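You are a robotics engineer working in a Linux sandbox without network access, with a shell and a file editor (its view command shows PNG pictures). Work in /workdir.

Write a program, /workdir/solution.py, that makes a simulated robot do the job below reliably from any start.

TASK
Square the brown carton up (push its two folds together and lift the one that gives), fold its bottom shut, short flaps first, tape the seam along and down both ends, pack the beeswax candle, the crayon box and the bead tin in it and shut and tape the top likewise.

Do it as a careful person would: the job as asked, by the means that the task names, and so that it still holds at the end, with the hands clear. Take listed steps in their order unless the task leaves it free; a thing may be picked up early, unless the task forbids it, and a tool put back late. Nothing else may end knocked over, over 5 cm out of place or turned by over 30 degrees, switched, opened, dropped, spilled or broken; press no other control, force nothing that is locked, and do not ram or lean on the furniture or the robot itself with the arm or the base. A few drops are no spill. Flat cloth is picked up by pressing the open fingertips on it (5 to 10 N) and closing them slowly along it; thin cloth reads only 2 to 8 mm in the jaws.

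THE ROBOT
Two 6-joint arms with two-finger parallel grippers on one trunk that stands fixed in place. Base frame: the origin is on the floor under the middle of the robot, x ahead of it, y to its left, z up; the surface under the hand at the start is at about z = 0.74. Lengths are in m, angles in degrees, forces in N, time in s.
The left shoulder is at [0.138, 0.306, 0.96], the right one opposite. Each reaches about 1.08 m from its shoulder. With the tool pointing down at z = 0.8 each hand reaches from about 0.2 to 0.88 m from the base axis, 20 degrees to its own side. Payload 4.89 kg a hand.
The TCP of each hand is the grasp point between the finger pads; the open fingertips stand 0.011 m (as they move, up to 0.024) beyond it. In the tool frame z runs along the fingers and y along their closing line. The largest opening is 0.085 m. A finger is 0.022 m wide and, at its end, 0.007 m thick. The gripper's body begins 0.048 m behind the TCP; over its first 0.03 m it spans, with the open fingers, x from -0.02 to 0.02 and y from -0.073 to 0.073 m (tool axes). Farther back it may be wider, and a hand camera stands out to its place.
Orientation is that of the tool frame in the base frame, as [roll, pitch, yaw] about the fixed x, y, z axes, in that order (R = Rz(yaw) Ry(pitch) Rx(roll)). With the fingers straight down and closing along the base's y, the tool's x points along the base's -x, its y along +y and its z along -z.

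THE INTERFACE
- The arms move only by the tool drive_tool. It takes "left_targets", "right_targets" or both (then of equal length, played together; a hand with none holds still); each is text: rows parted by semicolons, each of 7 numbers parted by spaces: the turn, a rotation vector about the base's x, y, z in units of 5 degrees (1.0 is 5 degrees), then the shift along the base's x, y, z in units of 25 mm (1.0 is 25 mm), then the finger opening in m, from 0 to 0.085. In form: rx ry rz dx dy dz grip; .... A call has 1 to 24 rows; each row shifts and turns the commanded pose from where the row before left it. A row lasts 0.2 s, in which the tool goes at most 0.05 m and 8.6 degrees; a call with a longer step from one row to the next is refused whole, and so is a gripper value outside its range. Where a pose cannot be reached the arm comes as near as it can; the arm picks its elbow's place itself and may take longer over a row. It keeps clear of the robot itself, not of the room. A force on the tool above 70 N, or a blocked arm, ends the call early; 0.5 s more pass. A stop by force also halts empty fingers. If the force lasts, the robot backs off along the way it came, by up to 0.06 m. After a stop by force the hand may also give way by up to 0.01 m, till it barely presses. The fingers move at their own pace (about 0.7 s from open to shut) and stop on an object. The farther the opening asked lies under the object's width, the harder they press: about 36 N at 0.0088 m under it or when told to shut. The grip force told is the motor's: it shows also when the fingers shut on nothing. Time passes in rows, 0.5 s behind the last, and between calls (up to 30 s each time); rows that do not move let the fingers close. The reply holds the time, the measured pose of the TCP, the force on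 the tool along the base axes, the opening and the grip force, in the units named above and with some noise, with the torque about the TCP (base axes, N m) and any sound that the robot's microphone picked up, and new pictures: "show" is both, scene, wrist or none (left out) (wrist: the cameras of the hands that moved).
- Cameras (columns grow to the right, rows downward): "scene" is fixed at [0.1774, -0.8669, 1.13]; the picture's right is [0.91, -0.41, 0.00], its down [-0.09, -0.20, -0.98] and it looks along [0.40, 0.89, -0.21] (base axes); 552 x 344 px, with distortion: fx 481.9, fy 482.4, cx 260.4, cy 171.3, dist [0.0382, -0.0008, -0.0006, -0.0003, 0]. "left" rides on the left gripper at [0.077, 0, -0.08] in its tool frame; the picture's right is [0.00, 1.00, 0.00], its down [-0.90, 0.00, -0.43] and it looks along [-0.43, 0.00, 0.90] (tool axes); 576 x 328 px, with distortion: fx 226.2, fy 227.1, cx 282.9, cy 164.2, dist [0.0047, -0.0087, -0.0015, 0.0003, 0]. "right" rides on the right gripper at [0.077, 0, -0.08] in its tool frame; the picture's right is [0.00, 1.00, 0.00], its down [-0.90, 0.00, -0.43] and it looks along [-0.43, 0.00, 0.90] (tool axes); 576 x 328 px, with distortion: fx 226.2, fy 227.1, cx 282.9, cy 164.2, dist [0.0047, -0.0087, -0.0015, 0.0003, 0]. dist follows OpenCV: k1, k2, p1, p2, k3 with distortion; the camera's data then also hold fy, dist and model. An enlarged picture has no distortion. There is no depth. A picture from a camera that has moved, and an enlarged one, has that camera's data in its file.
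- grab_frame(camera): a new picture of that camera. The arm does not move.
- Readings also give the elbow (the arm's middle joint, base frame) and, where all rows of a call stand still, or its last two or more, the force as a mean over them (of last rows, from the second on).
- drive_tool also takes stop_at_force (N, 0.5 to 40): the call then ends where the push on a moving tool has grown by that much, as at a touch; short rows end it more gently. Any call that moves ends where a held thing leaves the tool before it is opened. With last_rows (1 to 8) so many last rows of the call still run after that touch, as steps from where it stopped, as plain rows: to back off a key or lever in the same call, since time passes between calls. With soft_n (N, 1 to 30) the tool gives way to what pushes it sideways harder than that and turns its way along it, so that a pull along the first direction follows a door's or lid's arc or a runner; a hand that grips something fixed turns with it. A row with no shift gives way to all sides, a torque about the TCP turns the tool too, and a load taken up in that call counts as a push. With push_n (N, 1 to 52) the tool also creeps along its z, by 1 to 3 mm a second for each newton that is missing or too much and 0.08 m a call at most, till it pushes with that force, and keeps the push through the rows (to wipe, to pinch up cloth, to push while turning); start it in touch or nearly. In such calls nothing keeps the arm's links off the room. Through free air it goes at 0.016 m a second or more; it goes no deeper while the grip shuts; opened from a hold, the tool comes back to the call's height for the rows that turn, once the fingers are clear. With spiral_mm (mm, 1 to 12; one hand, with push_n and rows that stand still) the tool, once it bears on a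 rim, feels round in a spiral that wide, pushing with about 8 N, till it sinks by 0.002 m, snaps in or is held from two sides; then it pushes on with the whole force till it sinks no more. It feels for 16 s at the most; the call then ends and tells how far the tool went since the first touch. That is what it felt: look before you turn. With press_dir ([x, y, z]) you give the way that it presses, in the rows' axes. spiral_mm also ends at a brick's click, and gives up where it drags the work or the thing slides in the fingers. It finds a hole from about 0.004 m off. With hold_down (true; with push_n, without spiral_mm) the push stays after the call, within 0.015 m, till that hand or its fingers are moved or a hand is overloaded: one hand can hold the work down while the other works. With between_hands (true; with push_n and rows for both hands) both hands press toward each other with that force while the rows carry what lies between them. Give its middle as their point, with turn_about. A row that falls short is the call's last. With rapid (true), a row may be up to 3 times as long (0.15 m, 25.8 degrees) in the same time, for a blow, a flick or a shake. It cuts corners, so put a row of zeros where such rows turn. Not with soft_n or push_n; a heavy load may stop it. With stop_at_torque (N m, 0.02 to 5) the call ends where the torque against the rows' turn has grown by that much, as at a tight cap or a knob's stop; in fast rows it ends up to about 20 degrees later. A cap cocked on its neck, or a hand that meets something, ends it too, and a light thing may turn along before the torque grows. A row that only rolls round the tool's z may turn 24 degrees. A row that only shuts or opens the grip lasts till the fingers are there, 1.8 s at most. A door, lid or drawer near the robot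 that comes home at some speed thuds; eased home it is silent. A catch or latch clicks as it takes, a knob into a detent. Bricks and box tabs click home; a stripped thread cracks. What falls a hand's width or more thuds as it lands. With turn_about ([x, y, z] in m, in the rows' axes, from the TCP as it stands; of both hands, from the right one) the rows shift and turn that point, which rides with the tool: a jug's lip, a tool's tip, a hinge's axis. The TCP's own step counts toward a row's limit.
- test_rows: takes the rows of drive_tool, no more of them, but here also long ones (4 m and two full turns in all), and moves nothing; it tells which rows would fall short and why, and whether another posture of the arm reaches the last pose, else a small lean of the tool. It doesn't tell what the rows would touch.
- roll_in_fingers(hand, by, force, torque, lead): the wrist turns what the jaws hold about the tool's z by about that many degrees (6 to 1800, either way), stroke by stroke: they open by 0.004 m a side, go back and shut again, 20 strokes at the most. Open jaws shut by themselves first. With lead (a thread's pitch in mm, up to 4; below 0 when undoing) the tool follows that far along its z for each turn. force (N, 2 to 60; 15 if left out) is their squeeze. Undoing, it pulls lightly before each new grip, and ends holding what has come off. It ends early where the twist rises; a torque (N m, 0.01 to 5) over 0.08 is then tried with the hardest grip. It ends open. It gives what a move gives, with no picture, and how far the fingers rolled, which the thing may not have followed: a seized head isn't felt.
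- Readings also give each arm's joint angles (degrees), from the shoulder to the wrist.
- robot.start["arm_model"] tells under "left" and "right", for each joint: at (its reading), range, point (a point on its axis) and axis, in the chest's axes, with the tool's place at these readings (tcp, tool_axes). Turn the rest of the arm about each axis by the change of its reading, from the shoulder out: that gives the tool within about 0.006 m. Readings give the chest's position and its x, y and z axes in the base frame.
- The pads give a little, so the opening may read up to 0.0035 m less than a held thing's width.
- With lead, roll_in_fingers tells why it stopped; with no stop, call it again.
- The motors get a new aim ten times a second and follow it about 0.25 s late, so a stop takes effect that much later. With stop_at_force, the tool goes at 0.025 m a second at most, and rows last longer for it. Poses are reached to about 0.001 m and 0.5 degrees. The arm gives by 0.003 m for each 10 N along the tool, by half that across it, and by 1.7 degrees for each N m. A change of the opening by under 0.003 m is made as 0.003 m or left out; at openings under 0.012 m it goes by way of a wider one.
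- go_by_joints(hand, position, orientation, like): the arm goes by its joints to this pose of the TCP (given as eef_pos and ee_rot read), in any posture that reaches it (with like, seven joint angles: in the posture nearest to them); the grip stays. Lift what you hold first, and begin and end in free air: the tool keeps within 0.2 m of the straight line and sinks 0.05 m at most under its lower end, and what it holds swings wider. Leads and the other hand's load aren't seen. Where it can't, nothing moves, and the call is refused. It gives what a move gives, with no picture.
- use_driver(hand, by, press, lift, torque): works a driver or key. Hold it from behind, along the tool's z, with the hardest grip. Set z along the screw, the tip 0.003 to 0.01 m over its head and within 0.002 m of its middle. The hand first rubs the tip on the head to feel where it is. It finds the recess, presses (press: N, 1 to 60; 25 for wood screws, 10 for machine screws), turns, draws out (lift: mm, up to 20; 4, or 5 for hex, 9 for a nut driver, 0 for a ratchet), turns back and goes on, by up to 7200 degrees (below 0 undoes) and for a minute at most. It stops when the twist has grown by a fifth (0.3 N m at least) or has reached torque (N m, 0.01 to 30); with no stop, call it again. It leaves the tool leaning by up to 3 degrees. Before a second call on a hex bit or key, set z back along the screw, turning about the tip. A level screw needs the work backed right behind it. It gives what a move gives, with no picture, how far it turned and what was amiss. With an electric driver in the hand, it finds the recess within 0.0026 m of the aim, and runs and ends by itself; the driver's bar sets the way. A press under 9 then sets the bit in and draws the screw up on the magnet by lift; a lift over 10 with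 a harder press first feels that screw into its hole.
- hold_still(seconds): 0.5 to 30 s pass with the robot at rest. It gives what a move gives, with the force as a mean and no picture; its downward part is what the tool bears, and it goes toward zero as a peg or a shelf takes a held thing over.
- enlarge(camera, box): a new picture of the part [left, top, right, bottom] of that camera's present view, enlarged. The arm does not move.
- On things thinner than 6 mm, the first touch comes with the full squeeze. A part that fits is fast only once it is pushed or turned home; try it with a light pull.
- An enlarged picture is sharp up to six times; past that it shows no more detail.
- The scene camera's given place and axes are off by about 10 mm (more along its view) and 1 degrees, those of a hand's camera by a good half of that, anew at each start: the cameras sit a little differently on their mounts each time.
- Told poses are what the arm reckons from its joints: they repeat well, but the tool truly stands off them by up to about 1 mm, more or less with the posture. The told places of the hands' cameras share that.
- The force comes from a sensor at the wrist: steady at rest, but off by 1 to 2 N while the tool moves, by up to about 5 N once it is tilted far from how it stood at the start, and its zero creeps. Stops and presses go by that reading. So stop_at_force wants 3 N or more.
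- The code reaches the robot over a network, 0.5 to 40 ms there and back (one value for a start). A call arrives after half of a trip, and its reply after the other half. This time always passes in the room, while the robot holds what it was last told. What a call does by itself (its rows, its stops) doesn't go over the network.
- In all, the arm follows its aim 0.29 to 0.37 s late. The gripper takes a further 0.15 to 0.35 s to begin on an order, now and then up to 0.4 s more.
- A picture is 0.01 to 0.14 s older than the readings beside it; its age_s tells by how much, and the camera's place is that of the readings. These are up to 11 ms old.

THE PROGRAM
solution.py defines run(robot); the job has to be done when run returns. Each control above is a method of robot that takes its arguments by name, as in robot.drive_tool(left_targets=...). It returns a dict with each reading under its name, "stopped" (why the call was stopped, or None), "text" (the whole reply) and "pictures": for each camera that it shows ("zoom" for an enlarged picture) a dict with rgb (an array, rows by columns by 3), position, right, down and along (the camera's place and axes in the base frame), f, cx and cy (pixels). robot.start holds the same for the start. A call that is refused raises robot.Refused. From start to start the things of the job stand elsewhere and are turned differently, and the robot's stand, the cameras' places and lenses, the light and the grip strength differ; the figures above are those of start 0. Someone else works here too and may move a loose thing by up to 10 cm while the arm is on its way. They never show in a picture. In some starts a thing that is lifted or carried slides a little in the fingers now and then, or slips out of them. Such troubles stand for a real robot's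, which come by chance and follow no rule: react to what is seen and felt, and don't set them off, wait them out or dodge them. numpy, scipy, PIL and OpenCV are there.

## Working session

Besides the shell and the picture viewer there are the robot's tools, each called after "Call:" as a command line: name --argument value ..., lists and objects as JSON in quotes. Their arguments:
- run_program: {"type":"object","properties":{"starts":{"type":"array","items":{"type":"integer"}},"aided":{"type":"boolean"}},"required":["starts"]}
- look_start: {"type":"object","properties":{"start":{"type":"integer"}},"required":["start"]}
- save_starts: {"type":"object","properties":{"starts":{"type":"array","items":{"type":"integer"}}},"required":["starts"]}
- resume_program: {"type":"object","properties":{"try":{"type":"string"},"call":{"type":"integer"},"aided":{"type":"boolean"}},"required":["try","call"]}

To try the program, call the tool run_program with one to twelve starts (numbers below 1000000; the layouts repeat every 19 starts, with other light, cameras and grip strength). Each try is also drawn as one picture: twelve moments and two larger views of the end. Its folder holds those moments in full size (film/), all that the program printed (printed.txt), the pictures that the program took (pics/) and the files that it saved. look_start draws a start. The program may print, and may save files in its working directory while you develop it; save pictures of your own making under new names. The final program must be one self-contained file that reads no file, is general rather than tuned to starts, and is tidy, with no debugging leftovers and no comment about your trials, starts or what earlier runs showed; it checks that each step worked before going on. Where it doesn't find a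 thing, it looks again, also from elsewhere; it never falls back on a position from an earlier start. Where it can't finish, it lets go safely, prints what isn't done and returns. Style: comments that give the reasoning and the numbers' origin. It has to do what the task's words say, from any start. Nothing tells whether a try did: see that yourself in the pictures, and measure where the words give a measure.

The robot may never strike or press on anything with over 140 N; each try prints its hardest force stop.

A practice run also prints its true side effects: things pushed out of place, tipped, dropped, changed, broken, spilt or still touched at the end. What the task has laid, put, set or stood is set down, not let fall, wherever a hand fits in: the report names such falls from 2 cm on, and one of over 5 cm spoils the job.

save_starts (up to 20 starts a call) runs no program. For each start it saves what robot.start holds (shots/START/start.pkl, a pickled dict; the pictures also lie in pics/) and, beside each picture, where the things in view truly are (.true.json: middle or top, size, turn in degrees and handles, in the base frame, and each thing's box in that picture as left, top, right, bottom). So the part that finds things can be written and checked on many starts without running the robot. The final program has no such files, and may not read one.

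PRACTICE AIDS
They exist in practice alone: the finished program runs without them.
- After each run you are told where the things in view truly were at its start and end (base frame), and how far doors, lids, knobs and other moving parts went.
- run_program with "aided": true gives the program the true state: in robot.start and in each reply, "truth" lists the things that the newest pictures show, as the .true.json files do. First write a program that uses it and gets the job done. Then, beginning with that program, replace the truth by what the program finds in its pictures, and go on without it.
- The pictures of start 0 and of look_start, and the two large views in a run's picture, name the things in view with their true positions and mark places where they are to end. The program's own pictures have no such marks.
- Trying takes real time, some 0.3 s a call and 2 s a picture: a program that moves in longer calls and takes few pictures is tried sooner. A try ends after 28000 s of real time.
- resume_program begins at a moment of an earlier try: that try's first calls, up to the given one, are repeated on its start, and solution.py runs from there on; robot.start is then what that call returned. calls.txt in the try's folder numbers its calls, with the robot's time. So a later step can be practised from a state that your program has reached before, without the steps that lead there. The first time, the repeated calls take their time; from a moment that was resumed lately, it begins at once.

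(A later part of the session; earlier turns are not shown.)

```bash
cd /workdir && cat src/h_strokes.py; sed -n 1,260p src/i_job.py
```

```text
# ---------------------------------------------------------------- the strokes of each step
# A stroke is (speed in m a row, poses of the left hand, poses of the right hand); a hand with no
# poses holds still. Each step has a few variants, so that an arm near its limits can take another.

def pairs(speed, poses):
    return speed, [left for left, _ in poses], [right for _, right in poses]


def folds(left, right, squeeze, lap=0.003, leans=(0, 0)):
    return at_fold('left', left, squeeze, lap, leans[0]), at_fold('right', right, squeeze, lap, leans[1])


def squaring(lean):
    """From the right angle on: past it, and down on the short wall, with the carton's middle at y = 0.

    The creases spring back by 47 degrees, so the walls are bent on to their stop at about 137.
    """
    def stroke(*rows):
        return pairs(0.01, [[shifted(pose, 0.075 * Y) for pose in folds(left, right, squeeze, lap, leans)]
                            for left, right, squeeze, lap, *leans in rows])
    return [stroke((45, 45, 0.002, 0.01, 0, 0), (55, 55, 0.002, 0.01, 4, 2), (64, 64, 0.002, 0.01, 8, 6),
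                   (68.5, 68.5, 0.002, 0.01, 13, 11)),
            stroke((60, 60, 0.002, 0.01, 6, 6), (50, 48, 0.002, 0.01, 0, 6), (60, 36, 0.002, 0.01, lean / 3, 10),
                   (70, 24, 0.002, 0.01, 0.6 * lean, 18), (80, 12, 0.002, 0.01, lean, 26),
                   (86, 5, 0.001, 0.01, lean, 30), (90, 0, 0, 0.01, lean, 32)),
            stroke((90, 0, -0.02, 0, lean, 32), (90, 0, -0.03, -0.07, lean, 32))]


def walls(height, slope, gap):
    return [at_wall(hand, height, slope, gap) for hand in HANDS]


def rolling(before, after, slope, lean=0.0):
    """Clamp the carton by its long walls and turn its near side up; before and after are its middle's heights.

    A carton that leans to the left is pushed upright first, as it would jam between the hands.
    3 mm too close on either side is about 10 N. It is carried 12 mm above where its lowest edge would touch.
    """
    def beside(height, left, right):
        return at_wall('left', height, slope, left), at_wall('right', height, slope, right)

    return [pairs(0.045, [beside(before + 0.1, 0.05 + 0.22 * sin(lean), 0.05), beside(before, 0.025 + 0.15 * sin(lean), 0.025)]),
            pairs(0.006, [beside(before, 0.002, 0.008), walls(before, slope, -0.003)]),
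            pairs(0.015, [walls(before * cos(a) + after * sin(a) + 0.012, slope - a, -0.003) for a in np.arange(0, 91, 7.5)]),
            pairs(0.004, [walls(after, slope - 90, -0.003)]),
            pairs(0.006, [walls(after, slope - 90, 0.025)]),
            pairs(0.045, [walls(after + 0.15, slope - 90, 0.05)])]


def creasing(rim, variant):
    """Fold the short flaps, then the long ones over them.

    Both short flaps are pushed at once, as one alone would skew the carton. They spring back half way,
    so the right hand's open fingers hold both down till the left long flap lies well over them:
    a push on a flap that is still steep would throw the light carton aside.
    """
    near_turn, left_turn, right_turn = variant

    def near(angle, off=0.0):
        return on_near_flap(rim, angle, off, near_turn)

    def left(angle, lean, off=0.0):
        return on_long_flap('left', rim, angle, lean, off, left_turn)

    def right(angle, off=0.0):
        return on_long_flap('right', rim, angle, 35, off, right_turn)

    return [(0.045, [shifted(near(0, 0.03), 0.05 * Z), near(0, 0.015)],
             [shifted(on_far_flap(rim, 0, 0.015), 0.05 * Z), on_far_flap(rim, 0, 0.015)]),
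            pairs(0.012, [(near(a), on_far_flap(rim, b)) for a, b in (
                (0, 0), (12, 12), (27, 25), (48, 40), (66, 52), (82, 64), (94, 76), (102, 88), (105, 98))]),
            (0.02, [shifted(near(105), by) for by in ([-0.015, 0, 0.022], [-0.055, 0.01, 0.03])], []),
            (0.045, [(np.array([-0.15, 0.15, rim + 0.11]), leaning(unit(X - Y), 25), 0.0),
                     shifted(left(0, 55, 0.02), 0.02 * Z), left(0, 55, 0.02)], []),
            (0.01, [left(a, 55) for a in (0, 10, 20, 35, 55, 68)] + [left(78, 50)], []),
            (0.03, [], [shifted(on_far_flap(rim, 98), 0.12 * Z), shifted(right(0, 0.02), 0.07 * Z), right(0, 0.02)]),
            (0.012, [left(84, 42), left(90, 35), left(90, 35, -0.004)], []),
            (0.012, [], [right(a) for a in (0, 10, 20, 35, 55, 70, 82, 90)] + [right(90, -0.004)]),
            (0.015, [left(90, 35, 0.09)], [right(90, 0.09)])]


def ends(strokes):
    """Both hands' poses at the start and at the end of each stroke."""
    ways = {hand: [] for hand in HANDS}
    for _, *poses in strokes:
        for hand, way in zip(HANDS, poses):
            way = way or ways[hand][-1:]
            ways[hand] += [way[0], way[-1]]
    return ways


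SLOPES = (45, 60, 30, 75)
CREASINGS = ((0, 0, 0), (-35, 30, 0), (0, 0, 30), (-35, 30, 30))

TAPINGS = (list(itertools.product((100, 90), (40, 60))), list(itertools.product((25, 38), (-90, -60))))


def taping_ends(rim, part, variant):
    top = rim + 0.0045
    if part == 0:
        dive, lean = variant
        left = on_both_flaps(top, lean)
        places = (0.135, -0.055, dive), (0.12, 0, 85), (0.05, 0.012, 60)
    else:
        dive, towards = variant
        left = beside_seam(top, towards)
        places = (-0.02, 0.012, 50), (-0.12, 0.012, dive), (-0.14, -0.058, dive)
    p, R, _ = at_gun(HELD)
    load = [(*(middle - p) @ R, radius) for middle, radius in (([0.036, 0.011, 0.029], 0.053), ([-0.14, -0.0175, 0.029], 0.02))]
    return dict(left=[left] * 3, right=[with_roller(np.array([x, 0, top + z]), a) for x, z, a in places], load=load)


# Where the goods go along the carton, the fingers' lean there, and how far off its middle each is held.
# The leans keep the gripper's camera and body off the end flaps; the goods stand 8 mm apart.
SLOTS = {CANDLE: (0.078, 20, 0.0), CRAYONS: (-0.06, -15, 0.03), TIN: (0.0165, 0, 0.0)}
CARRY = 0.235      # the height at which they are carried: 2 cm clear of the open flaps


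# ---------------------------------------------------------------- handling

class Worker:
    """What the steps of the job are made of: strokes in a frame, presses, picking up and setting down."""
    HIGH = 0.3      # the hands travel this high over the table: the carton stands up to 0.252

    def __init__(self, robot):
        self.arms = Arms(robot)
        self.eyes = Eyes(robot, self.arms)
        self.room = self.site = self.gun_home = self.seen = None
        self.places, self.lies = {}, {thing: thing for thing in LIES}
        self.carton, self.state, self.shape, self.views = None, 'flat', None, []
        self.packed = []

    def easiest(self, frame, variants, ways):
        """The first variant of a step that the arms take with ease, or else the easiest."""
        return max(variants, key=lambda variant: min(1, *self.room.ease(frame, **ways(variant))))

    def play(self, frame, strokes, rest=0):
        for speed, *poses in strokes:
            self.arms.move(speed, rest=rest, **{hand: on(frame, way) for hand, way in zip(HANDS, poses) if way})

    def come_to(self, frame, stroke):
        """Take both hands through free air to where a stroke begins."""
        self.arms.travel(**{hand: on(frame, way[0]) for hand, way in zip(HANDS, stroke[1:]) if way})

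    def park(self, *hands):
        """Take hands well aside from the site."""
        sides = {hand: level(heading(self.site - BASE[hand]) + 50 * SIDE[hand]) for hand in hands}
        goals = {hand: (BASE[hand] + 0.47 * out + 0.15 * Z, leaning(out, 0), 0.085) for hand, out in sides.items()}
        if any(apart(self.arms.aim[hand], goal)[0] > 0.01 for hand, goal in goals.items()):
            self.arms.travel(**goals)

    def idle(self):
        """The force readings while nothing is touched; the sensors' zero creeps and changes with the tilt."""
        return {hand: self.arms.force(hand) for hand in HANDS}

    def push(self, hand, idle, direction):
        return (idle[hand] - self.arms.force(hand)) @ direction

    def check_squeeze(self, frame, idle, low, high):
        """Make sure that both hands press on what lies between them, and not too hard."""
        pushes = [self.push(hand, idle, -side * level(frame[2] + 90)) for hand, side in SIDE.items()]
        log('squeeze', pushes)
        if not low < min(pushes) <= max(pushes) < high:
            raise Failed('the carton does not lie between the hands as it should')

    def bear(self, force, first, idle, direction, **poses):
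        """Make hands push in a direction with this force.

        poses[hand](f) is the pose that would push with f if all stood exactly where it was seen.
        Returns the f that it really takes for each hand.
        """
        told = dict.fromkeys(poses, first)
        for _ in range(7):
            self.arms.move(0.004, rest=2, **{hand: poses[hand](told[hand]) for hand in poses})
            missing = {hand: force - self.push(hand, idle, direction) for hand in poses}
            log('bear', force, told, missing)
            told = {hand: told[hand] + np.clip(missing[hand], -7, 7) for hand in poses}
            if all(abs(m) < 0.4 + 0.12 * force for m in missing.values()):
                return told
        raise Failed('a hand does not meet the carton where it was seen')

    @staticmethod
    def above(hand, pose, height):
        """The pose at another height over the table, moved in or out as far as the arm's reach demands."""
        p = pose[0] + (TABLE + height - pose[0][2]) * Z
        options = [p + by * level(heading(p - BASE[hand])) for by in sorted(np.arange(-0.15, 0.151, 0.01), key=abs)]
        return max(options, key=lambda p: min(slack(hand, p, pose[1]), 5)), pose[1], pose[2]

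    def locate(self, thing):
        """Look at a thing with the nearer hand."""
        hand = min(HANDS, key=lambda hand: np.linalg.norm(self.places[thing][:2] - BASE[hand][:2]))
        self.park(OTHER[hand])
        self.lies[thing], self.places[thing], self.seen = self.eyes.locate(thing, hand, self.places[thing])

    def grip(self, thing, hand, grasp, height=HIGH):
        """Grip a thing that has just been located; grasp(place) is the hand's pose when it holds it.

        A second picture from close by shows if it still lies there, and sharpens the measure.
        """
        def short_of(pose, by, opening):
            return pose[0] + by * Z - 0.4 * by * pose[1][:, 2], pose[1], opening

        lie, wide = self.lies[thing], self.lies[thing].width + 0.026
        hover = short_of(grasp(self.places[thing]), 0.065, 0.085)
        self.park(OTHER[hand])
        self.arms.travel(**{hand: self.above(hand, hover, height)})
        self.arms.move(0.035, **{hand: hover})
        view = self.eyes.look(hand)
        place, confirmed = self.eyes.measure([view], lie, self.places[thing])
        if confirmed < 0.45 or np.linalg.norm(place[:2] - self.places[thing][:2]) > 0.015:
            raise Failed(f'the {thing.name} is not where it was seen')
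        self.places[thing] = self.eyes.measure([view, self.seen], lie, self.places[thing])[0]
        goal = grasp(self.places[thing])
        self.arms.move(0.02, **{hand: short_of(goal, 0.04, wide)})
        if self.arms.move(0.005, **{hand: short_of(goal, 0, wide)}, stop_at_force=6):
            raise Failed(f'the fingers do not get down beside the {thing.name}')
        self.arms.set_opening(hand, goal[2])
        log('gripped', thing.name, self.arms.width(hand))
        if abs(self.arms.width(hand) - lie.width) > 0.004:
            self.arms.set_opening(hand, wide)
            raise Failed(f'the fingers have missed the {thing.name}')
        self.arms.loads[hand] = thing, goal

    def lower(self, hand, goal, opening):
        """Let the hand down till what it holds rests, and let go.

        A thing that has slid in the fingers rests a little sooner; one that rests much sooner is on something else.
        """
        weight = 6 if self.arms.loads[hand][0] is GUN else 3
        touched = self.arms.move(0.005, stop_at_force=weight, **{hand: shifted(goal, -0.016 * Z)})
        log('lowered', touched, self.arms.pose(hand)[0] - goal[0])
        if not touched or self.arms.pose(hand)[0][2] > goal[0][2] + 0.024:
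            raise Failed('a thing does not come to rest where it should')
        del self.arms.loads[hand]
        self.arms.set_opening(hand, opening)

    def set_down(self, hand, goal, height=HIGH):
        """Put what a hand holds on the open table; goal is the hand's pose when it lies there."""
        thing = self.arms.loads[hand][0]
        self.arms.travel(**{hand: self.above(hand, goal, height)})
        self.arms.move(0.03, **{hand: shifted(goal, 0.035 * Z)})
        self.lower(hand, goal, self.lies[thing].width + 0.025)
        self.arms.move(0.02, **{hand: shifted(self.arms.aim[hand], 0.03 * Z - 0.04 * goal[1][:, 2])})
        self.arms.rise(hand, self.HIGH)

    def recover(self):
        """After a mishap: note where a thing was lost, draw the hands back, and put back what they still hold."""
        for hand in [hand for hand in self.arms.loads if not self.arms.holds(hand)]:
            self.places[self.arms.loads.pop(hand)[0]][:2] = self.arms.pose(hand)[0][:2]
        for hand in [hand for hand in HANDS if hand not in self.arms.loads]:
            p, R, opening = self.arms.aim[hand]
            with contextlib.suppress(OutOfReach):
                self.arms.move(0.015, **{hand: (p - 0.04 * R[:, 2], R, opening)})
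        for hand in HANDS:
            with contextlib.suppress(OutOfReach):
                self.arms.rise(hand, self.HIGH)
        for hand, (_, back) in list(self.arms.loads.items()):
            self.park(OTHER[hand])
            self.set_down(hand, back)


# ---------------------------------------------------------------- the job

class Job(Worker):

    # -- choosing the place to work

    def look_around(self):
        views, self.places = self.eyes.survey()
        self.room = Room(views, self.places[FLAT], self.places[GUN])
        coarse = box(np.arange(-0.2, 0.21, 0.01), np.arange(-0.2, 0.21, 0.02), range(-50, 31, 10))
        fine = box(np.arange(-0.012, 0.013, 0.003), np.arange(-0.02, 0.021, 0.005), range(-4, 5, 2))
        self.site = self.carton = self.best_site(self.best_site(self.places[FLAT] * [1, 1, 0] + coarse) + fine)

    def best_site(self, sites):
        """Of these places and headings for the carton, the one at which the hardest of all steps is easiest."""
        feet = all_placed(sites, FOOT)
        ease = np.minimum(self.room.lookup(self.room.to_edge, feet) / 0.02, self.room.gaps(feet) / 0.03).min(axis=1)
        sites, ease = sites[ease > 0.45], np.minimum(ease[ease > 0.45], 1.6)
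        steps = [[taping_ends(rim, part, v) for v in variants] for rim in RIM.values() for part, variants in enumerate(TAPINGS)]
        steps += [[ends(rolling(*heights, slope)) for slope in SLOPES] for heights in ((0.1135, 0.0555), (0.12, 0.12))]
        steps += [[ends(squaring(lean)) for lean in (0, 30)]]
        steps += [[ends(creasing(rim, variant)) for variant in CREASINGS] for rim in RIM.values()]
        for variants in steps:
            ease = np.minimum(ease, np.max([self.room.ease(sites, **ways) for ways in variants], axis=0))
            keep = ease >= min(-0.5, ease.max() - 0.6)
            sites, ease = sites[keep], ease[keep]
        log('site ease', ease.max(), len(sites), sites[np.argmax(ease - np.abs(sites[:, 2]) / 50)])
        return sites[np.argmax(ease - np.abs(sites[:, 2]) / 50)]

    # -- squaring

    def find_flat(self):
        """Measure the flat carton; returns its frame, with x along its folds."""
        near = self.places[FLAT]
        for distance, lean in ((0.43, 22), (0.55, 10)):
            views = self.eyes.look_aslant(near + [0, 0, 90], 0, distance, lean)
            rough = search(views, FLAT, near, 0.2, near[2] + np.arange(-45, 46, 5))[0]
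            place, confirmed = self.eyes.measure(views, FLAT, rough)
            log('flat', place)
            if confirmed > 0.5:
                self.places[FLAT] = place
                return place + [0, 0, 90]
        raise Failed('the flat carton is not to be seen')

    def place_for_flat(self, here):
        """Where the flat carton has to lie so that the fingers get at both folds; None if it lies well."""
        frames = np.r_[[here], self.site + box(np.arange(-0.08, 0.121, 0.01), np.arange(-0.12, 0.121, 0.005), range(-25, 26, 5))]
        first, *later = (all_placed(here + share * (frames - here), FLAT_OUTLINE @ turn(Z, 90)) for share in (0, 0.33, 0.66, 1))
        keep = self.room.gaps(np.concatenate(later, axis=1)).min(axis=1) >= min(self.room.gaps(first).min(), 0.005) - 0.001
        keep &= self.room.lookup(self.room.to_edge, later[-1]).min(axis=1) > -0.05
        frames = np.r_[[here], frames[keep]]
        _, left, right = pairs(0, [[shifted(pose, -0.035 * Y) for pose in folds(angle, 0, -0.004)] for angle in (0, 25)])
        ease = self.room.ease(frames, left=left, right=right)
        ease[0] -= max(abs(here[2] - self.site[2]) - 25, 0) / 5       # in the air it is turned by 30 degrees at most
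        far = sum(np.linalg.norm((frames - end) * [1, 1, 0.002], axis=1) for end in (here, self.site))
        best = np.argmax(np.minimum(ease, 1.2) - 2 * far)
        log('drag', here, frames[best], ease[0], ease[best])
        return frames[best] if ease[0] < 0.5 and ease[best] > ease[0] + 0.2 else None

    def drag(self, here, goal):
        """Slide the flat carton with a shut hand pressed on either half of it."""
        def hands(variant, height):
            x, y, lean = variant
            return {hand: [fingertips([x, y * side, height], leaning(level(-55 * side), lean), 0.0)] for hand, side in SIDE.items()}

        def pressing(hand, frame):          # the carton is 11 mm thick there, and the arm gives 0.4 mm a newton
            return lambda force: on(frame, hands(variant, 0.0125 - 0.0004 * force)[hand][0])

        variant = self.easiest([here, goal], list(itertools.product((0, -0.04), (0.14, 0.11), (15, 45))), lambda v: hands(v, 0.011))
        self.come_to(here, (0, *hands(variant, 0.1).values()))
        self.play(here, [(0.045, *hands(variant, 0.03).values())], rest=2)
        told = self.bear(6, 3, self.idle(), -Z, **{hand: pressing(hand, here) for hand in HANDS})
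        self.arms.move(0.008, 2, **{hand: [pressing(hand, f)(told[hand]) for f in np.linspace(here, goal, 9)] for hand in HANDS})
        self.places[FLAT] = goal - [0, 0, 90]
        self.play(goal, [(0.02, *hands(variant, 0.1).values())])

    def square(self):
        """Push the two folds together, lift the left one, which gives, and bend the walls past the right angle."""
        here = self.find_flat()
        for _ in range(3):
            goal = self.place_for_flat(here)
            if goal is None:
                break
            self.drag(here, goal)
            here = self.find_flat()
        # The hinge between the two lower walls lies 0.035 right of the middle; it ends 0.075 left of the site.
        start, end = here - 0.035 * level(here[2] + 90), self.site + 0.075 * level(self.site[2] + 90)
        down = pairs(0.04, [[shifted(p, rise * Z) for p in folds(0, 0, -0.007)] for rise in (0.12, 0.02)])
        self.come_to(start, down)
        place, confirmed = self.eyes.measure([self.eyes.look(hand) for hand in HANDS], FLAT, self.places[FLAT])
        if confirmed < 0.45 or np.linalg.norm((place - self.places[FLAT])[:2]) > 0.008:
            raise Failed('the flat carton is not where it was seen')
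        self.play(start, [down, pairs(0.01, [folds(0, 0, -0.007)])], rest=2)
        idle = self.idle()
        self.play(start, [pairs(0.004, [folds(0, 0, 0.0085)])], rest=2)
        self.check_squeeze(start, idle, 10, 35)
        self.play(start, [pairs(0.01, [folds(angle, 0, squeeze) for angle, squeeze in (
            (1, 0.0085), (2, 0.0085), (3, 0.0085), (4, 0.008), (6, 0.008), (10, 0.007), (15, 0.006), (20, 0.005))])], rest=2)
        self.check_squeeze(start, idle, 5, 30)
        rows = [on(start + (end - start) * share, list(folds(*row))) for share, *row in (
            (0, 25, 5, 0.004), (0.1, 27, 15, 0.003, 0.005), (0.3, 29.5, 24, 0.0025, 0.007), (0.5, 32, 32, 0.002, 0.008),
            (0.7, 35, 35, 0.002, 0.009), (0.9, 38, 38, 0.002, 0.01), (1, 45, 45, 0.002, 0.01))]
        self.arms.move(0.012, left=[row[0] for row in rows], right=[row[1] for row in rows])
        self.play(self.site, squaring(self.easiest(self.site, (0, 30), lambda lean: ends(squaring(lean)))))
        self.carton = self.site - 0.015 * level(self.site[2] + 90)

    # -- the squared carton

    def fit_carton(self, views, state):
        """The numbers of a state's model in these views, and the share of its outline that they confirm."""
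        model, _, shape, spread = STATES[state]
        expected = np.r_[self.carton, shape]
        found, confirmed = max((fit(views, model, start, [0.015, 0.015, 5, *spread])
                                   for start in (expected, sweep(views, model, expected, 0.12))), key=lambda f: f[1])
        log('carton', state, found, confirmed)
```

```bash
cd /workdir && sed -n 261,611p src/i_job.py
```

```text
        return found, confirmed * np.all(np.abs(found[3:] - shape) < 4 * np.array(spread))

    def carton_is(self, goal):
        """Measure the carton, and tell whether it has reached this state or is still as it was."""
        for distance, lean in ((0.43, 22), (0.55, 10)):
            self.views = self.eyes.look_aslant(self.carton, STATES[goal][1], distance, lean)
            fits = {state: self.fit_carton(self.views, state) for state in sorted({goal, self.state} - {'flat'})}
            state = max(fits, key=lambda state: fits[state][1])
            if fits[state][1] > 0.5:
                self.state, self.carton, self.shape = state, fits[state][0][:3], fits[state][0][3:]
                return state == goal
        if self.state != 'flat':
            raise Failed('the carton does not stand as it should')
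        return False

    def approach(self, stroke):
        """Go to where a stroke begins, and make sure from there that nobody has moved the carton."""
        self.come_to(self.carton, stroke)
        found, confirmed = self.fit_carton([self.eyes.look(hand) for hand in HANDS], self.state)
        if confirmed < 0.4 or np.linalg.norm((found[:3] - self.carton)[:2]) > 0.015:
            raise Failed('the carton is not where it was seen')

    def roll_over(self, before, after):
        lean = self.shape[0] if self.state == 'squared' else 0
        slope = self.easiest([self.carton, self.site], SLOPES, lambda slope: ends(rolling(before, after, slope, lean)))
        come, squeeze, roll, *leave = rolling(before, after, slope, lean)
        log('slope', slope)
        self.approach(come)
        self.play(self.carton, [come], rest=2)
        idle = self.idle()
        self.play(self.carton, [squeeze], rest=2)
        self.check_squeeze(self.carton, idle, 4, 18)
        frames = np.linspace(self.carton, self.site, len(roll[1]))
        self.arms.move(roll[0], **{hand: list(map(on, frames, way)) for hand, way in zip(HANDS, roll[1:])})
        self.carton = self.site
        self.play(self.site, leave)

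    def fold(self, end):
        strokes = creasing(RIM[end], self.easiest(self.carton, CREASINGS, lambda v: ends(creasing(RIM[end], v))))
        self.approach(strokes[0])
        self.play(self.carton, strokes)

    def gaps_around(self, thing):
        """A function that tells how far points are from all that stands around a thing."""
        def gaps(points):
            def from_box(place, half, top):
                local = np.abs((points - placed(place, 0 * Z)) @ turn(Z, place[2]))[..., :2] - half
                beside = np.linalg.norm(np.maximum(local, 0), axis=-1) + np.minimum(local.max(axis=-1), 0)
                return np.hypot(beside, np.maximum(points[..., 2] - TABLE - top, 0))

            carton = from_box(self.carton, (0.112, 0.077), 0.23 if 'bottom' in self.state else 0.178)
            if thing is GUN:
                return np.minimum(carton, self.room.gaps(points))
            # On the map the goods and their board are one patch, so they are taken one by one instead.
            others = [from_box(self.places[other], (0.0425, 0.025) if other is CRAYONS else (0.023, 0.023), 0.043)
                      for other in GOODS if other is not thing]
            return np.min([carton, self.room.gaps(points, -0.1), *others], axis=0)
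        return gaps

    # -- the tape gun

    def gun_ease(self, places, *poses):
        way = [(p + height * Z, R, 0.05) for p, R, _ in poses for height in (0.004, 0.07)]
        return self.room.ease(places, gaps=self.gaps_around(GUN), right=way)

    def place_for_gun(self, *poses):
        """The free place nearest to the gun at which the hand takes these poses with ease."""
        moves = box(*[np.arange(-0.24, 0.241, 0.015)] * 2, range(-180, 180, 10))
        places = self.places[GUN] + moves
        body = all_placed(places, np.concatenate(GUN_BODY)[::6])
        room = np.minimum(self.gaps_around(GUN)(body) / 0.015, self.room.lookup(self.room.to_edge, body) / 0.015 + 2).min(axis=1)
        places, moves = places[room > min(0.7, room.max() - 0.1)], moves[room > min(0.7, room.max() - 0.1)]
        ease = self.gun_ease(places, *poses)
        best = np.argmax(np.minimum(ease, 0.8) - np.linalg.norm(moves * [1, 1, 0.002], axis=1))
        log('place for gun', places[best], ease[best])
        return places[best]

    def move_gun(self, grasp, place, pose):
        """Take the gun with one pose of the hand, and leave it at another place with another."""
        self.grip(GUN, 'right', lambda place: on(place, grasp))
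        self.arms.rise('right', 0.13, 0.015)
        self.set_down('right', on(place, pose), 0.13)
        self.places[GUN] = place
        self.locate(GUN)

    def take_gun(self):
        """Pick the gun up as it is held for taping. One that has fallen, or lies awkwardly, is first laid right."""
        self.room.mark_gun(None)
        self.locate(GUN)
        for _ in range(5):
            lie, here = self.lies[GUN], self.places[GUN]
            if lie is not GUN:
                grasp, rolled = max((tipping(lie, camera) for camera in (180, 0)), key=lambda t: min(1, *self.gun_ease(here, t[0])))
                self.move_gun(grasp, self.place_for_gun(rolled), rolled)
            elif self.gun_ease(here, at_gun(TAKEN), at_gun(HELD))[0] < 0.3:
                hold = max((TAKEN - less * Z for less in (15, 25, 35)), key=lambda h: min(0.5, *self.gun_ease(here, at_gun(h))))
                self.move_gun(at_gun(hold), self.place_for_gun(at_gun(hold), at_gun(HELD)), at_gun(hold + 3 * Z))
            else:
                break
        else:
            raise Failed('the tape gun does not lie so that it can be taken')
        if self.gun_home is None:
            self.gun_home = self.places[GUN].copy()
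        self.grip(GUN, 'right', lambda place: on(place, at_gun(TAKEN)))
        self.arms.loads['right'] = GUN, on(self.gun_home, at_gun(HELD))
        self.arms.rise('right', 0.06, 0.008)
        self.arms.rise('right', self.HIGH)
        self.arms.travel(right=self.above('right', self.arms.loads['right'][1], self.HIGH))

    def put_gun_back(self):
        self.set_down('right', self.arms.loads['right'][1])
        self.places[GUN] = self.gun_home.copy()

    def gun_lies_home(self):
        off = self.places[GUN] - self.gun_home
        return self.lies[GUN] is GUN and np.hypot(*off[:2]) < 0.02 and abs(wrap(off[2])) < 10

    def tidy_gun(self):
        if not self.gun_lies_home():
            self.take_gun()
            self.put_gun_back()

    def gun_is_back(self):
        self.locate(GUN)
        self.room.mark_gun(self.places[GUN])
        return self.gun_lies_home()

    # -- taping

    def measure_hold(self, top):
        """See how the gun sits in the fingers. Tape does not catch under a roller that is 3 degrees askew."""
        self.arms.travel(left=on(self.carton, facing_gun(top)))
        self.arms.travel(right=on(self.carton, with_roller(np.array([0.135, 0, top + 0.06]), 72)))
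        model = partial(gun_in_hand, self.arms.pose('right'))
        hold, confirmed = fit([self.eyes.look('left')], model, HELD, (0.008, 0.004, 5), (16, 10, 6, 3, 2))
        log('hold', hold, confirmed)
        if confirmed < 0.4 or np.any(np.abs(hold - HELD) > (0.02, 0.01, 9)):
            raise Failed('the tape gun does not sit in the fingers as it should')
        self.arms.loads['right'] = GUN, on(self.gun_home, at_gun(hold))
        return hold

    def lay_tape(self, end):
        """Roll the tape up the far wall, along the seam and down the near wall, while the left hand holds the carton.

        Tape sticks from 4 N on, and much more than 6 N would pry the gun out of the fingers. The gun may
        slide in them, so where its roller stands is felt anew on the carton's top.
        """
        frame, top, arms, away = self.carton, RIM[end] + 0.0045, self.arms, level(self.carton[2])
        (far_dive, lean), (near_dive, towards) = (
            self.easiest(frame, variants, partial(taping_ends, RIM[end], part)) for part, variants in enumerate(TAPINGS))
        hold = self.measure_hold(top)

        def roller(x, z, dive):
            return on(frame, with_roller(np.array([x, 0, top + z]), dive, hold))

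        def seam(x, z, facing, dive, force=6, more=0.0):
            return on(frame, on_seam(x, top + z, facing, dive, force, hold - more * X))

        def feel_top(x, dive, first, idle):
            told = self.bear(6, first, idle, -Z, right=lambda f: seam(x, 0, 90, dive, more=0.001 * (6 - f)))['right']
            return 0.001 * (told - 6) * X

        def roll_wall(side, dive, heights, force, idle):
            told = force
            for z in heights:
                arms.move(0.005, right=seam(side * 0.114, z, 90 - 90 * side, dive, told))
                told = self.bear(force, told, idle, -side * away, right=partial(seam, side * 0.114, z, 90 - 90 * side, dive))['right']
            return told

        def pressing(pose):
            return lambda force: on(frame, shifted(pose, -0.00065 * force * Z))

        flaps, side = on_both_flaps(top, lean), beside_seam(top, towards)
        arms.move(0.03, rest=2, left=on(frame, shifted(flaps, 0.065 * Z)))
        idle = self.idle()
        arms.move(0.01, left=pressing(flaps)(16))
        self.bear(13, 16, idle, -Z, left=pressing(flaps))
        log('variants', far_dive, lean, near_dive, towards)

        # The far wall. Tape that has caught is heard as it comes off the roll; else it is pressed harder.
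        arms.move(0.015, rest=2, right=[roller(0.14, 0.02, far_dive), roller(0.138, -0.06, far_dive)])
        probe('beside')
        idle = self.idle()
        for force in (5.7, 7):
            rips = arms.rips
            told = roll_wall(1, far_dive, (-0.06, -0.04, -0.02), force, idle)
            arms.move(0.005, right=[seam(0.114, 0.002, 0, far_dive, told), roller(0.132, 0.006, far_dive)])
            if arms.rips > rips + 1:
                break
            arms.move(0.012, right=[roller(0.136, 0, far_dive), roller(0.136, -0.06, far_dive)])
        else:
            raise Failed('the tape does not catch')

        # The top. Once its far part is taped, the left hand changes over to beside the seam.
        arms.move(0.008, 4, right=[roller(0.13, 0.024, 80), roller(0.115, 0.028, 68), roller(0.102, 0.026, 60)])
        hold += feel_top(0.102, 60, -2, idle)
        arms.move(0.006, right=seam(0.045, 0, 90, 60))
        hold += feel_top(0.045, 60, 6, idle)
        arms.move(0.015, left=[on(frame, shifted(flaps, by)) for by in ([0, 0, 0.012], [-0.04, 0, 0.05], [-0.04, 0.14, 0.07])])
        arms.travel(left=on(frame, shifted(side, 0.05 * Z + 0.1 * Y)))
        arms.move(0.006, right=seam(-0.02, 0, 90, 50))
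        arms.move(0.02, rest=2, left=on(frame, shifted(side, 0.02 * Z)))
        self.bear(13, 13, self.idle(), -Z, left=pressing(side))
        hold += feel_top(-0.03, 48, 6, idle)
        arms.move(0.006, right=[seam(-0.06, 0, 90, 42), seam(-0.09, 0, 90, near_dive + 6)])
        hold += feel_top(-0.09, near_dive + 6, 6, idle)
        log('slid', hold)

        # The near wall. The roller swings wide round the edge, where it would wedge.
        arms.move(0.005, rest=2, right=[seam(-0.106, 0, 90, near_dive + 4), *(roller(x, z, near_dive) for x, z in (
            (-0.115, 0.013), (-0.126, 0.009), (-0.135, -0.001), (-0.137, -0.009)))])
        roll_wall(-1, near_dive, (-0.009, -0.025, -0.042, -0.06), 6, self.idle())
        probe('near')

        # Drawn 0.1 away from where it sticks, the tape parts at the blade.
        arms.move(0.012, right=[roller(-0.143, -0.06, near_dive), roller(-0.143, 0.02, near_dive + 7), roller(-0.13, 0.08, 55)])
        arms.move(0.015, left=on(frame, shifted(side, 0.06 * Z)))

    def tape(self, end):
        self.take_gun()
        self.carton_is(self.state)
        log('STEP gun')
        self.lay_tape(end)
        self.put_gun_back()

    def is_taped(self, end):
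        """Whether tape is seen every 2 cm along the seam, and 4 cm down both ends."""
        top = RIM[end] + 0.0045
        self.carton_is(end + ' shut')
        views = list(self.views)
        for side in (-1, 1):
            hand, lean = self.easiest(self.carton, list(itertools.product(HANDS, (0, 15))),
                                      lambda v: {v[0]: [over_end(top, side, v[1])]})
            pose = on(self.carton, over_end(top, side, lean))
            self.park(OTHER[hand])
            self.arms.travel(**{hand: self.above(hand, pose, top + 0.15)})
            self.arms.move(**{hand: pose})
            views.append(self.eyes.look(hand))
            self.arms.rise(hand, top + 0.15)
        spots = [([x, 0, top], Z) for x in np.linspace(-0.1, 0.1, 11)]
        spots += [([side * 0.114, 0, top - down], side * X) for side in (-1, 1) for down in (0.012, 0.026, 0.04)]
        contrasts = [max(tape_contrast(view, self.carton, *spot) for view in views) for spot in spots]
        log('tape', np.round(contrasts, 2))
        if min(contrasts) > 0.16:       # bare card differs from itself by up to 0.1
            self.state = end + ' shut'
        return min(contrasts) > 0.16

    # -- packing

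    def grasp_ease(self, thing, hand, frames, lean, off):
        way = [shifted(at_goods(lean, off), height * Z) for height in (0.004, 0.1, 0.2)]
        return self.room.ease(frames, gaps=self.gaps_around(thing), **{hand: way})

    def best_grasp(self, thing, hands, leans, off):
        """The first way to take one of the goods that is easy, or else the easiest: (ease, hand, lean, turn)."""
        turns = np.array((0, 180) if len(self.lies[thing].headings) > 1 else range(-180, 180, 10))
        options = []
        for lean, hand in itertools.product(leans, hands):
            ease = self.grasp_ease(thing, hand, self.places[thing][:3] + turns[:, None] * Z, lean, off)
            options.append((ease.max(), hand, lean, turns[ease.argmax()]))
        log('grasp', thing.name, options)
        return max(options, key=lambda option: min(option[0], 0.5))

    def take(self, thing, hand, lean, turned, off):
        """Pick one of the goods up. It is gripped as high as if it stood on the board, wherever it stands."""
        p, R, _ = shifted(at_goods(lean, off), BOARD * Z)
        opening = self.lies[thing].width - 0.006        # a firm grip, but less than the hardest
        self.grip(thing, hand, lambda place: on(place[:3] + turned * Z, (p, R, opening)), CARRY)
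        self.arms.rise(hand, CARRY)

    def packing_hands(self, thing):
        x, lean, off = SLOTS[thing]
        way = [shifted(at_goods(lean, off), x * X + height * Z) for height in (0, 0.2)]
        ease = {hand: self.room.ease(self.carton, **{hand: way})[0] for hand in HANDS}
        return [hand for hand in HANDS if ease[hand] >= min(0.5, max(ease.values()))]

    def bring_near(self, thing):
        """Fetch a thing that can't be taken as it has to be for packing, and set it down where it can."""
        _, hand, lean, turned = self.best_grasp(thing, HANDS, (0, 20, 30, 40, 48), 0)
        spots = self.carton + box(*[np.arange(-0.3, 0.31, 0.02)] * 2, range(-100, 101, 20))
        local = np.abs((spots - self.carton) @ turn(Z, self.carton[2]))[:, :2]
        spots = spots[((local - [0.114, 0.0785]).max(axis=1) > 0.07) & (self.room.lookup(self.room.to_things, spots) > 0.06)
                      & (self.room.lookup(self.room.to_edge, spots) > 0.05)]
        ease = np.minimum(self.grasp_ease(thing, hand, spots, lean, 0), np.max(
            [self.grasp_ease(thing, h, spots, *SLOTS[thing][1:]) for h in self.packing_hands(thing)], axis=0))
        spot = spots[np.argmax(np.minimum(ease, 0.8) - np.linalg.norm((spots - self.places[thing][:3])[:, :2], axis=1))]
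        log('bring near', thing.name, hand, lean, spot, ease.max())
        self.take(thing, hand, lean, turned, 0)
        self.set_down(hand, (*on(spot, shifted(at_goods(lean), 0.004 * Z))[:2], self.arms.aim[hand][2]), CARRY)
        self.places[thing] = np.r_[spot, 0]
        self.locate(thing)

    def pack(self, thing):
        x, lean, off = SLOTS[thing]
        self.locate(thing)
        if self.best_grasp(thing, self.packing_hands(thing), (lean,), off)[0] < 0.1:
            self.bring_near(thing)
        _, hand, _, turned = self.best_grasp(thing, self.packing_hands(thing), (lean,), off)
        self.take(thing, hand, lean, turned, off)
        width = self.lies[thing].width

        def at(x, height, opening=width - 0.006):
            return (*on(self.carton, shifted(at_goods(lean, off), x * X + height * Z))[:2], opening)

        entry = x - 0.015 * np.sign(x) * (abs(x) > 0.03)
        self.arms.travel(**{hand: self.above(hand, at(entry, 0), CARRY)})
        self.arms.move(0.025, **{hand: [at(entry, 0.07), at(x, 0.05)]}, rest=1)
        self.lower(hand, at(x, 0.01), width + 0.008)
        self.arms.move(0.02, **{hand: [at(x, 0.05, width + 0.008), at(entry, 0.07, width + 0.008)]})
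        self.arms.rise(hand, self.HIGH)
        self.places[thing] = np.r_[self.carton + x * level(self.carton[2]), 0.0075]
        self.packed.append(thing)

    def is_packed(self, thing):
        """Whether the thing has been set down in the carton and is seen there."""
        if thing in self.packed:
            hand = self.packing_hands(thing)[0]
            self.arms.travel(**{hand: self.eyes.viewpoint(hand, self.carton, 0.05, 0.42, self.carton[2])})
            if self.eyes.measure([self.eyes.look(hand)], self.lies[thing], self.places[thing])[1] < 0.4:
                self.packed.remove(thing)
        return self.carton_is('top open') and thing in self.packed

    # -- the whole job

    def steps(self):
        """Each step's name, what is done, and the check that it has worked."""
        def closing(end):
            return [(f'fold the {end}', partial(self.fold, end), partial(self.carton_is, end + ' folded')),
                    (f'tape the {end}', partial(self.tape, end), partial(self.is_taped, end)),
                    (f'put the gun back after taping the {end}', self.tidy_gun, self.gun_is_back)]

        def rolled(name, before, after, state):
            return name, partial(self.roll_over, before, after), partial(self.carton_is, state)

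        return [('find the things', self.look_around, lambda: self.site is not None),
                ('square the carton', self.square, partial(self.carton_is, 'squared')),
                rolled('stand it bottom up', 0.1135, 0.126, 'bottom open'), *closing('bottom'),
                rolled('turn it on its end', 0.126, 0.1135, 'on its end'), rolled('stand it upright', 0.1135, 0.0555, 'top open'),
                *[(f'pack the {thing.name}', partial(self.pack, thing), partial(self.is_packed, thing)) for thing in GOODS],
                *closing('top')]

    def do(self, name, action, worked):
        for _ in range(5):
            try:
                action()
            except Failed as mishap:
                log('MISHAP', name, mishap)
                self.recover()
            if worked():
                return
        raise Failed('five attempts have failed')
```

```bash
cd /workdir && cat dev/hook.py; cat /tmp/t24.py; cat /tmp/t25.py; cat dev/ed.py; cat sm.sh tp.sh lg.sh; cat dev/e31.py
```

```text
# ---- development hooks
import pickle,time,traceback,zlib,base64,os
np.set_printoptions(precision=4,suppress=True,linewidth=250)
LOG=open('log.txt','w')
def say(*a): print(*a,file=LOG,flush=True)
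STATE=None; FIRST=0
class Spy:
    def __init__(s,robot): s.r=robot; s.start=robot.start; s.Refused=robot.Refused; s.pics=[]; s.truth={}; s.n=FIRST; s.t=0; s.new={}; s.note(robot.start,'start')
    def note(s,r,name):
        t=r.get('truth')
        if 'left_eef_pos' in r: s.last={k:v for k,v in r.items() if 'eef' in k or 'ee_rot' in k}
        if t:
            if isinstance(t,dict): t=t.get('things',t)
            for k in t: s.truth[k['name']]=k; s.new[k['name']]=k
        for c,p in r.get('pictures',{}).items():
            s.pics.append(dict(p,cam=c,n=s.n,tag=name,truth={k['name']:k for k in t or []},reading=s.last))
        s.t=r.get('time_s',s.t)
        for l in r['text'].split('\n'):
            if l.startswith('heard') or 'out of reach' in l: say('   ',s.n,l[:200])
        if r.get('stopped'): say('   ',s.n,r['stopped'][:100])
    def __getattr__(s,name):
        def f(**kw):
            r=getattr(s.r,name)(**kw); s.n+=1; s.note(r,name); return r
        return f
    def state(s,job):
        d={k:v for k,v in job.__dict__.items() if k not in('arms','eyes','room','seen','views')}; d['places']={t.name:p for t,p in job.places.items()}; d['lies']={t.name:LIES[t].index(l) for t,l in job.lies.items()}; d['packed']=[t.name for t in job.packed]
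        return dict(job=d,room=job.room.__dict__ if job.room else None,loads={h:(t.name,p) for h,(t,p) in job.arms.loads.items()},cams={h:(c.error,c.gains) for h,c in job.eyes.cameras.items()},aim=job.arms.aim)
    def dump(s,job): pickle.dump(dict(s.state(job),pics=s.pics,truth=s.truth),open('survey.pkl','wb'))
def carton_truth(T):
    o=''
    for k,v in sorted(T.items()):
        if 'now' in v and 'carton' in k: o+=f"{k[13:].replace(' flap','').replace(' bottom','B').replace(' top','T').replace(' wall','W')}={v['now']:.0f} "
    c=T.get('brown carton')
    if c: o+=f"c={c['centre']} yaw={c['yaw']} tilt={c.get('tilt')}"
    return o
def fmt(x):
    if isinstance(x,dict): return {k:fmt(v) for k,v in x.items()}
    if isinstance(x,(list,tuple)): return [fmt(v) for v in x]
    if isinstance(x,np.ndarray): return np.round(x.astype(float),4).tolist()
    return round(float(x),4) if isinstance(x,(float,np.floating)) else x
def log(*a):
    say(f'[{SPY.n} t={SPY.t:.0f}]',*map(fmt,a))
    if SPY.new and a[0] in('carton','flat'): say('      true:',carton_truth(SPY.new)); SPY.new={}
    if a[0].startswith('STEP'):
        st=SPY.state(JOB)
        if st['room']: st['room']={k:v for k,v in st['room'].items()}
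        open(f'state_{SPY.n}.pkz','wb').write(zlib.compress(pickle.dumps(st)))
def tr(tag='',cams='scene'):
    SPY.new={}
    for c in cams.split(): SPY.grab_frame(camera=c)
    say(f'   [{SPY.n}] {tag} true:',carton_truth(SPY.new))
def rep(tag=''):
    a=JOB.arms; o=f'[{SPY.n} t={SPY.t:.0f}] {tag}'
    f=lambda a,n=1:','.join('%.*f'%(n,x) for x in a)
    for h in HANDS:
        p,R=a.pose(h); o+=f' |{h[0]} p={f(p,4)} e={f((p-a.aim[h][0])*1000)} a={apart(a.pose(h),a.aim[h])[1]:.1f} F={f(a.force(h))} w={a.width(h)*1000:.1f}'
    say(o)
def restore(st):
    job=Job.__new__(Job); job.arms=Arms(SPY); job.eyes=Eyes.__new__(Eyes); job.eyes.robot,job.eyes.arms,job.eyes.cameras=SPY,job.arms,{}
    for h,(e,g) in st['cams'].items():
        c=job.eyes.cameras[h]=Camera.__new__(Camera); c.error,c.gains,c.features,c.pairs=e,g,[],[]
    job.room=Room.__new__(Room); job.room.__dict__.update(st['room']); job.__dict__.update(dict(gun_home=None,state=None,shape=None,packed=[],lies={}),**st['job']); N={t.name:t for t in LIES}; job.lies={t:LIES[t][job.lies.get(t.name,0)] for t in LIES}; job.packed=[N[n] for n in job.packed]; job.arms.loads={h:(N[n],p) for h,(n,p) in st.get('loads',{}).items()}; job.places={t:job.places[t.name] for t in (FLAT,GUN,*GOODS)}
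    for h in HANDS: job.arms.aim[h]=st['aim'][h] if 'aim' in st and apart(st['aim'][h],job.arms.pose(h))[0]<0.008 else (*job.arms.pose(h),min(0.085,round(job.arms.width(h),3)))
    return job
def run(robot):
    global SPY,JOB
    SPY=Spy(robot); JOB=restore(pickle.loads(zlib.decompress(base64.b64decode(STATE)))) if STATE else Job(SPY)
    try: main(JOB)
    except Exception: say('\n'.join(l for l in traceback.format_exc().split('\n') if 'File' in l or not l.startswith(' '))[-700:]); print(traceback.format_exc()[-200:])
    finally: SPY.dump(JOB)
def gun_truth():
    t=SPY.new.get('blue tape gun')
    if not t: return ''
    p,R=JOB.arms.pose('right'); GRIP=np.array([-0.052,-0.0175,0]); T=leaning(X,41)@R.T; c=T@(np.array(t['centre'])-p)+GRIP; h=T@(np.array(t['handles'][0])-p)+GRIP
    return 'true hold [%.4f %.4f %.1f]'%(-0.052-c[0],-(h[2]+(c[2]-h[2])*.45),41-np.degrees(np.arctan2(c[2]-h[2],.094)))
def probe(tag,hand=None):
    tr(tag,hand or 'scene'); t=SPY.new.get('blue tape gun',{}); say('      ',gun_truth(),t.get('centre'),t.get('yaw'),t.get('tilt')); rep()
BEGIN=None; END=None
def main(job):
    steps=job.steps(); names=[n[0] for n in steps]
    for step in steps[names.index(BEGIN) if BEGIN else 0:]:
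        if step[0]==END: break
        if job.room: log('STEP',step[0])
        job.do(*step)
    job.park(*HANDS); log('DONE'); print('DONE')
import sys,re,glob; sys.path.insert(0,'/workdir/dev')
from tv import *
ims=[]
for d in sorted(glob.glob(f'/workdir/runs/{sys.argv[1]}*')):
  t=d.split('/')[-1]; ns=[int(n) for n in re.findall(r'\[(\d+) t=\d+\] hold',open(d+'/log.txt').read())]; D,V=views(t,ns)
  for v,p in zip(V,[p for p in D['pics'] if p['n'] in ns and p['cam'] in HANDS]):
    r=p['reading']; model=partial(gun_in_hand,(np.array(r['right_eef_pos']),Rotation.from_euler('xyz',r['right_ee_rot'],degrees=True).as_matrix()))
    h,c=fit([v],model,HELD,(0.008,0.004,5),(16,10,6,3,2)); print(t,p['n'],h,c); ims.append(draw(v,[s for s,_ in model(h)],2.2)[200:,450:750])
save(ims,min(6,len(ims)))
import sys,re,glob; sys.path.insert(0,'/workdir/dev')
from cal2 import *
D,V=views('052_start42',[78]); v=V[0]
st=pickle.loads(zlib.decompress(open('/workdir/runs/049_start42/state_75.pkz','rb').read()))
pose=on(st['job']['carton'],with_roller(np.array([0.135,0,RIM['bottom']+0.0045+0.06]),72))
model=partial(gun_in_hand,pose); ims=[]
D0=pickle.load(open('/workdir/runs/049_start42/survey.pkl','rb')); P=[p for p in D0['pics'] if p['cam'] in HANDS and p['n']<=14]
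cams={h:Camera([p for p in P if p['cam']==h][0]) for h in HANDS}; L=open('/workdir/runs/049_start42/log.txt').read()
pl={x:np.array(eval(re.search(rf'measure {x.name} (\[.*?\])',L)[1])) for x in (FLAT,GUN,*GOODS)}
for x in GOODS: pl[x][3]=BOARD
calibrate(cams,[View(p,cams[p['cam']]) for p in P],pl); print(v.camera.error,cams['left'].error); v.camera=cams['left']
h,c=fit([v],model,HELD,(0.008,0.004,5),(16,10,6,3,2)); print(h,c)
for q in (None,h,[-0.0563,-0.0003,37.4]): ims.append(draw(v,q is not None and [s for s,_ in model(np.array(q))],3.5)[500:,750:1200])
save(ims,3)
def sub(f,a,b,n=1):
    f='/workdir/'+f; s=open(f).read(); assert s.count(a)>=1,(f,a[:60]); open(f,'w').write(s.replace(a,b) if n==0 else s.replace(a,b,n))
def cut(f,a,b,new):
    f='/workdir/'+f; s=open(f).read(); i=s.index(a); j=s.index(b,i) if b else len(s); open(f,'w').write(s[:i]+new+s[j:])
A,B,C,D,E,F,G,H,I=('src/'+n+'.py' for n in 'a_geom b_arm c_vision d_things e_look f_room g_poses h_strokes i_job'.split())
#!/bin/bash
# sm.sh run : mishaps and checks of all starts of a run
for d in runs/$1_start*; do echo "== $d"; grep -E 'MISHAP|thud|\] tape \[|\] slid|DONE|bring near|blocked|out of reach|Error' $d/log.txt | sed -e 's/; the commanded.*//; s/, approached.*//; s/0\.\([0-9]\)/.\1/g; s/, / /g' | cut -c1-${2:-130}; done
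#!/bin/bash
# one line per taping: forces on the far wall, sounds
for d in runs/$1_start*; do python - $d <<'P'
import sys,re
o=''
for l in open(sys.argv[1]+'/log.txt'):
    if 'variants' in l: o=sys.argv[1][-7:]+' '+l.split('variants')[1].strip()+' |'
    elif not o: continue
    elif 'gun c=' in l and '|' in o and 'g(' not in o: o+=' g('+re.search(r'c=\[(.*?)\]',l)[1].strip()+')'
    elif m:=re.search(r"bear (\S+) \{'right': (\S+)\} \{'right': (\S+)\}",l): o+=f' {float(m[1])-float(m[3]):.1f}'
    elif 'heard' in l: o+=' '+''.join(w[0].upper() for w in re.findall('rip|snap|thud',l))
    elif 'bear 13' in l and not o.endswith('/'): o+=' /'
    elif '] tape [' in l: print(o,'->',round(min(eval(l.split('tape ')[1])),2)); o=''
P
done
#!/bin/bash
# lg.sh run from to : log lines of calls from..to
awk -v a=$2 -v b=$3 '{ if (match($0,/^ *\[?[0-9]+/)) { s=substr($0,RSTART,RLENGTH); gsub(/[^0-9]/,"",s); n=s+0 } if (n>=a && n<=b) print }' runs/$1/log.txt | sed -e 's/np.int64//g; s/; the commanded.*//; s/, approached as far as the arm can//' | cut -c1-${4:-170}
def main(job):
    top=RIM['bottom']+0.0045
    job.lay_tape('bottom'); job.put_gun_back(); job.is_taped('bottom')
```

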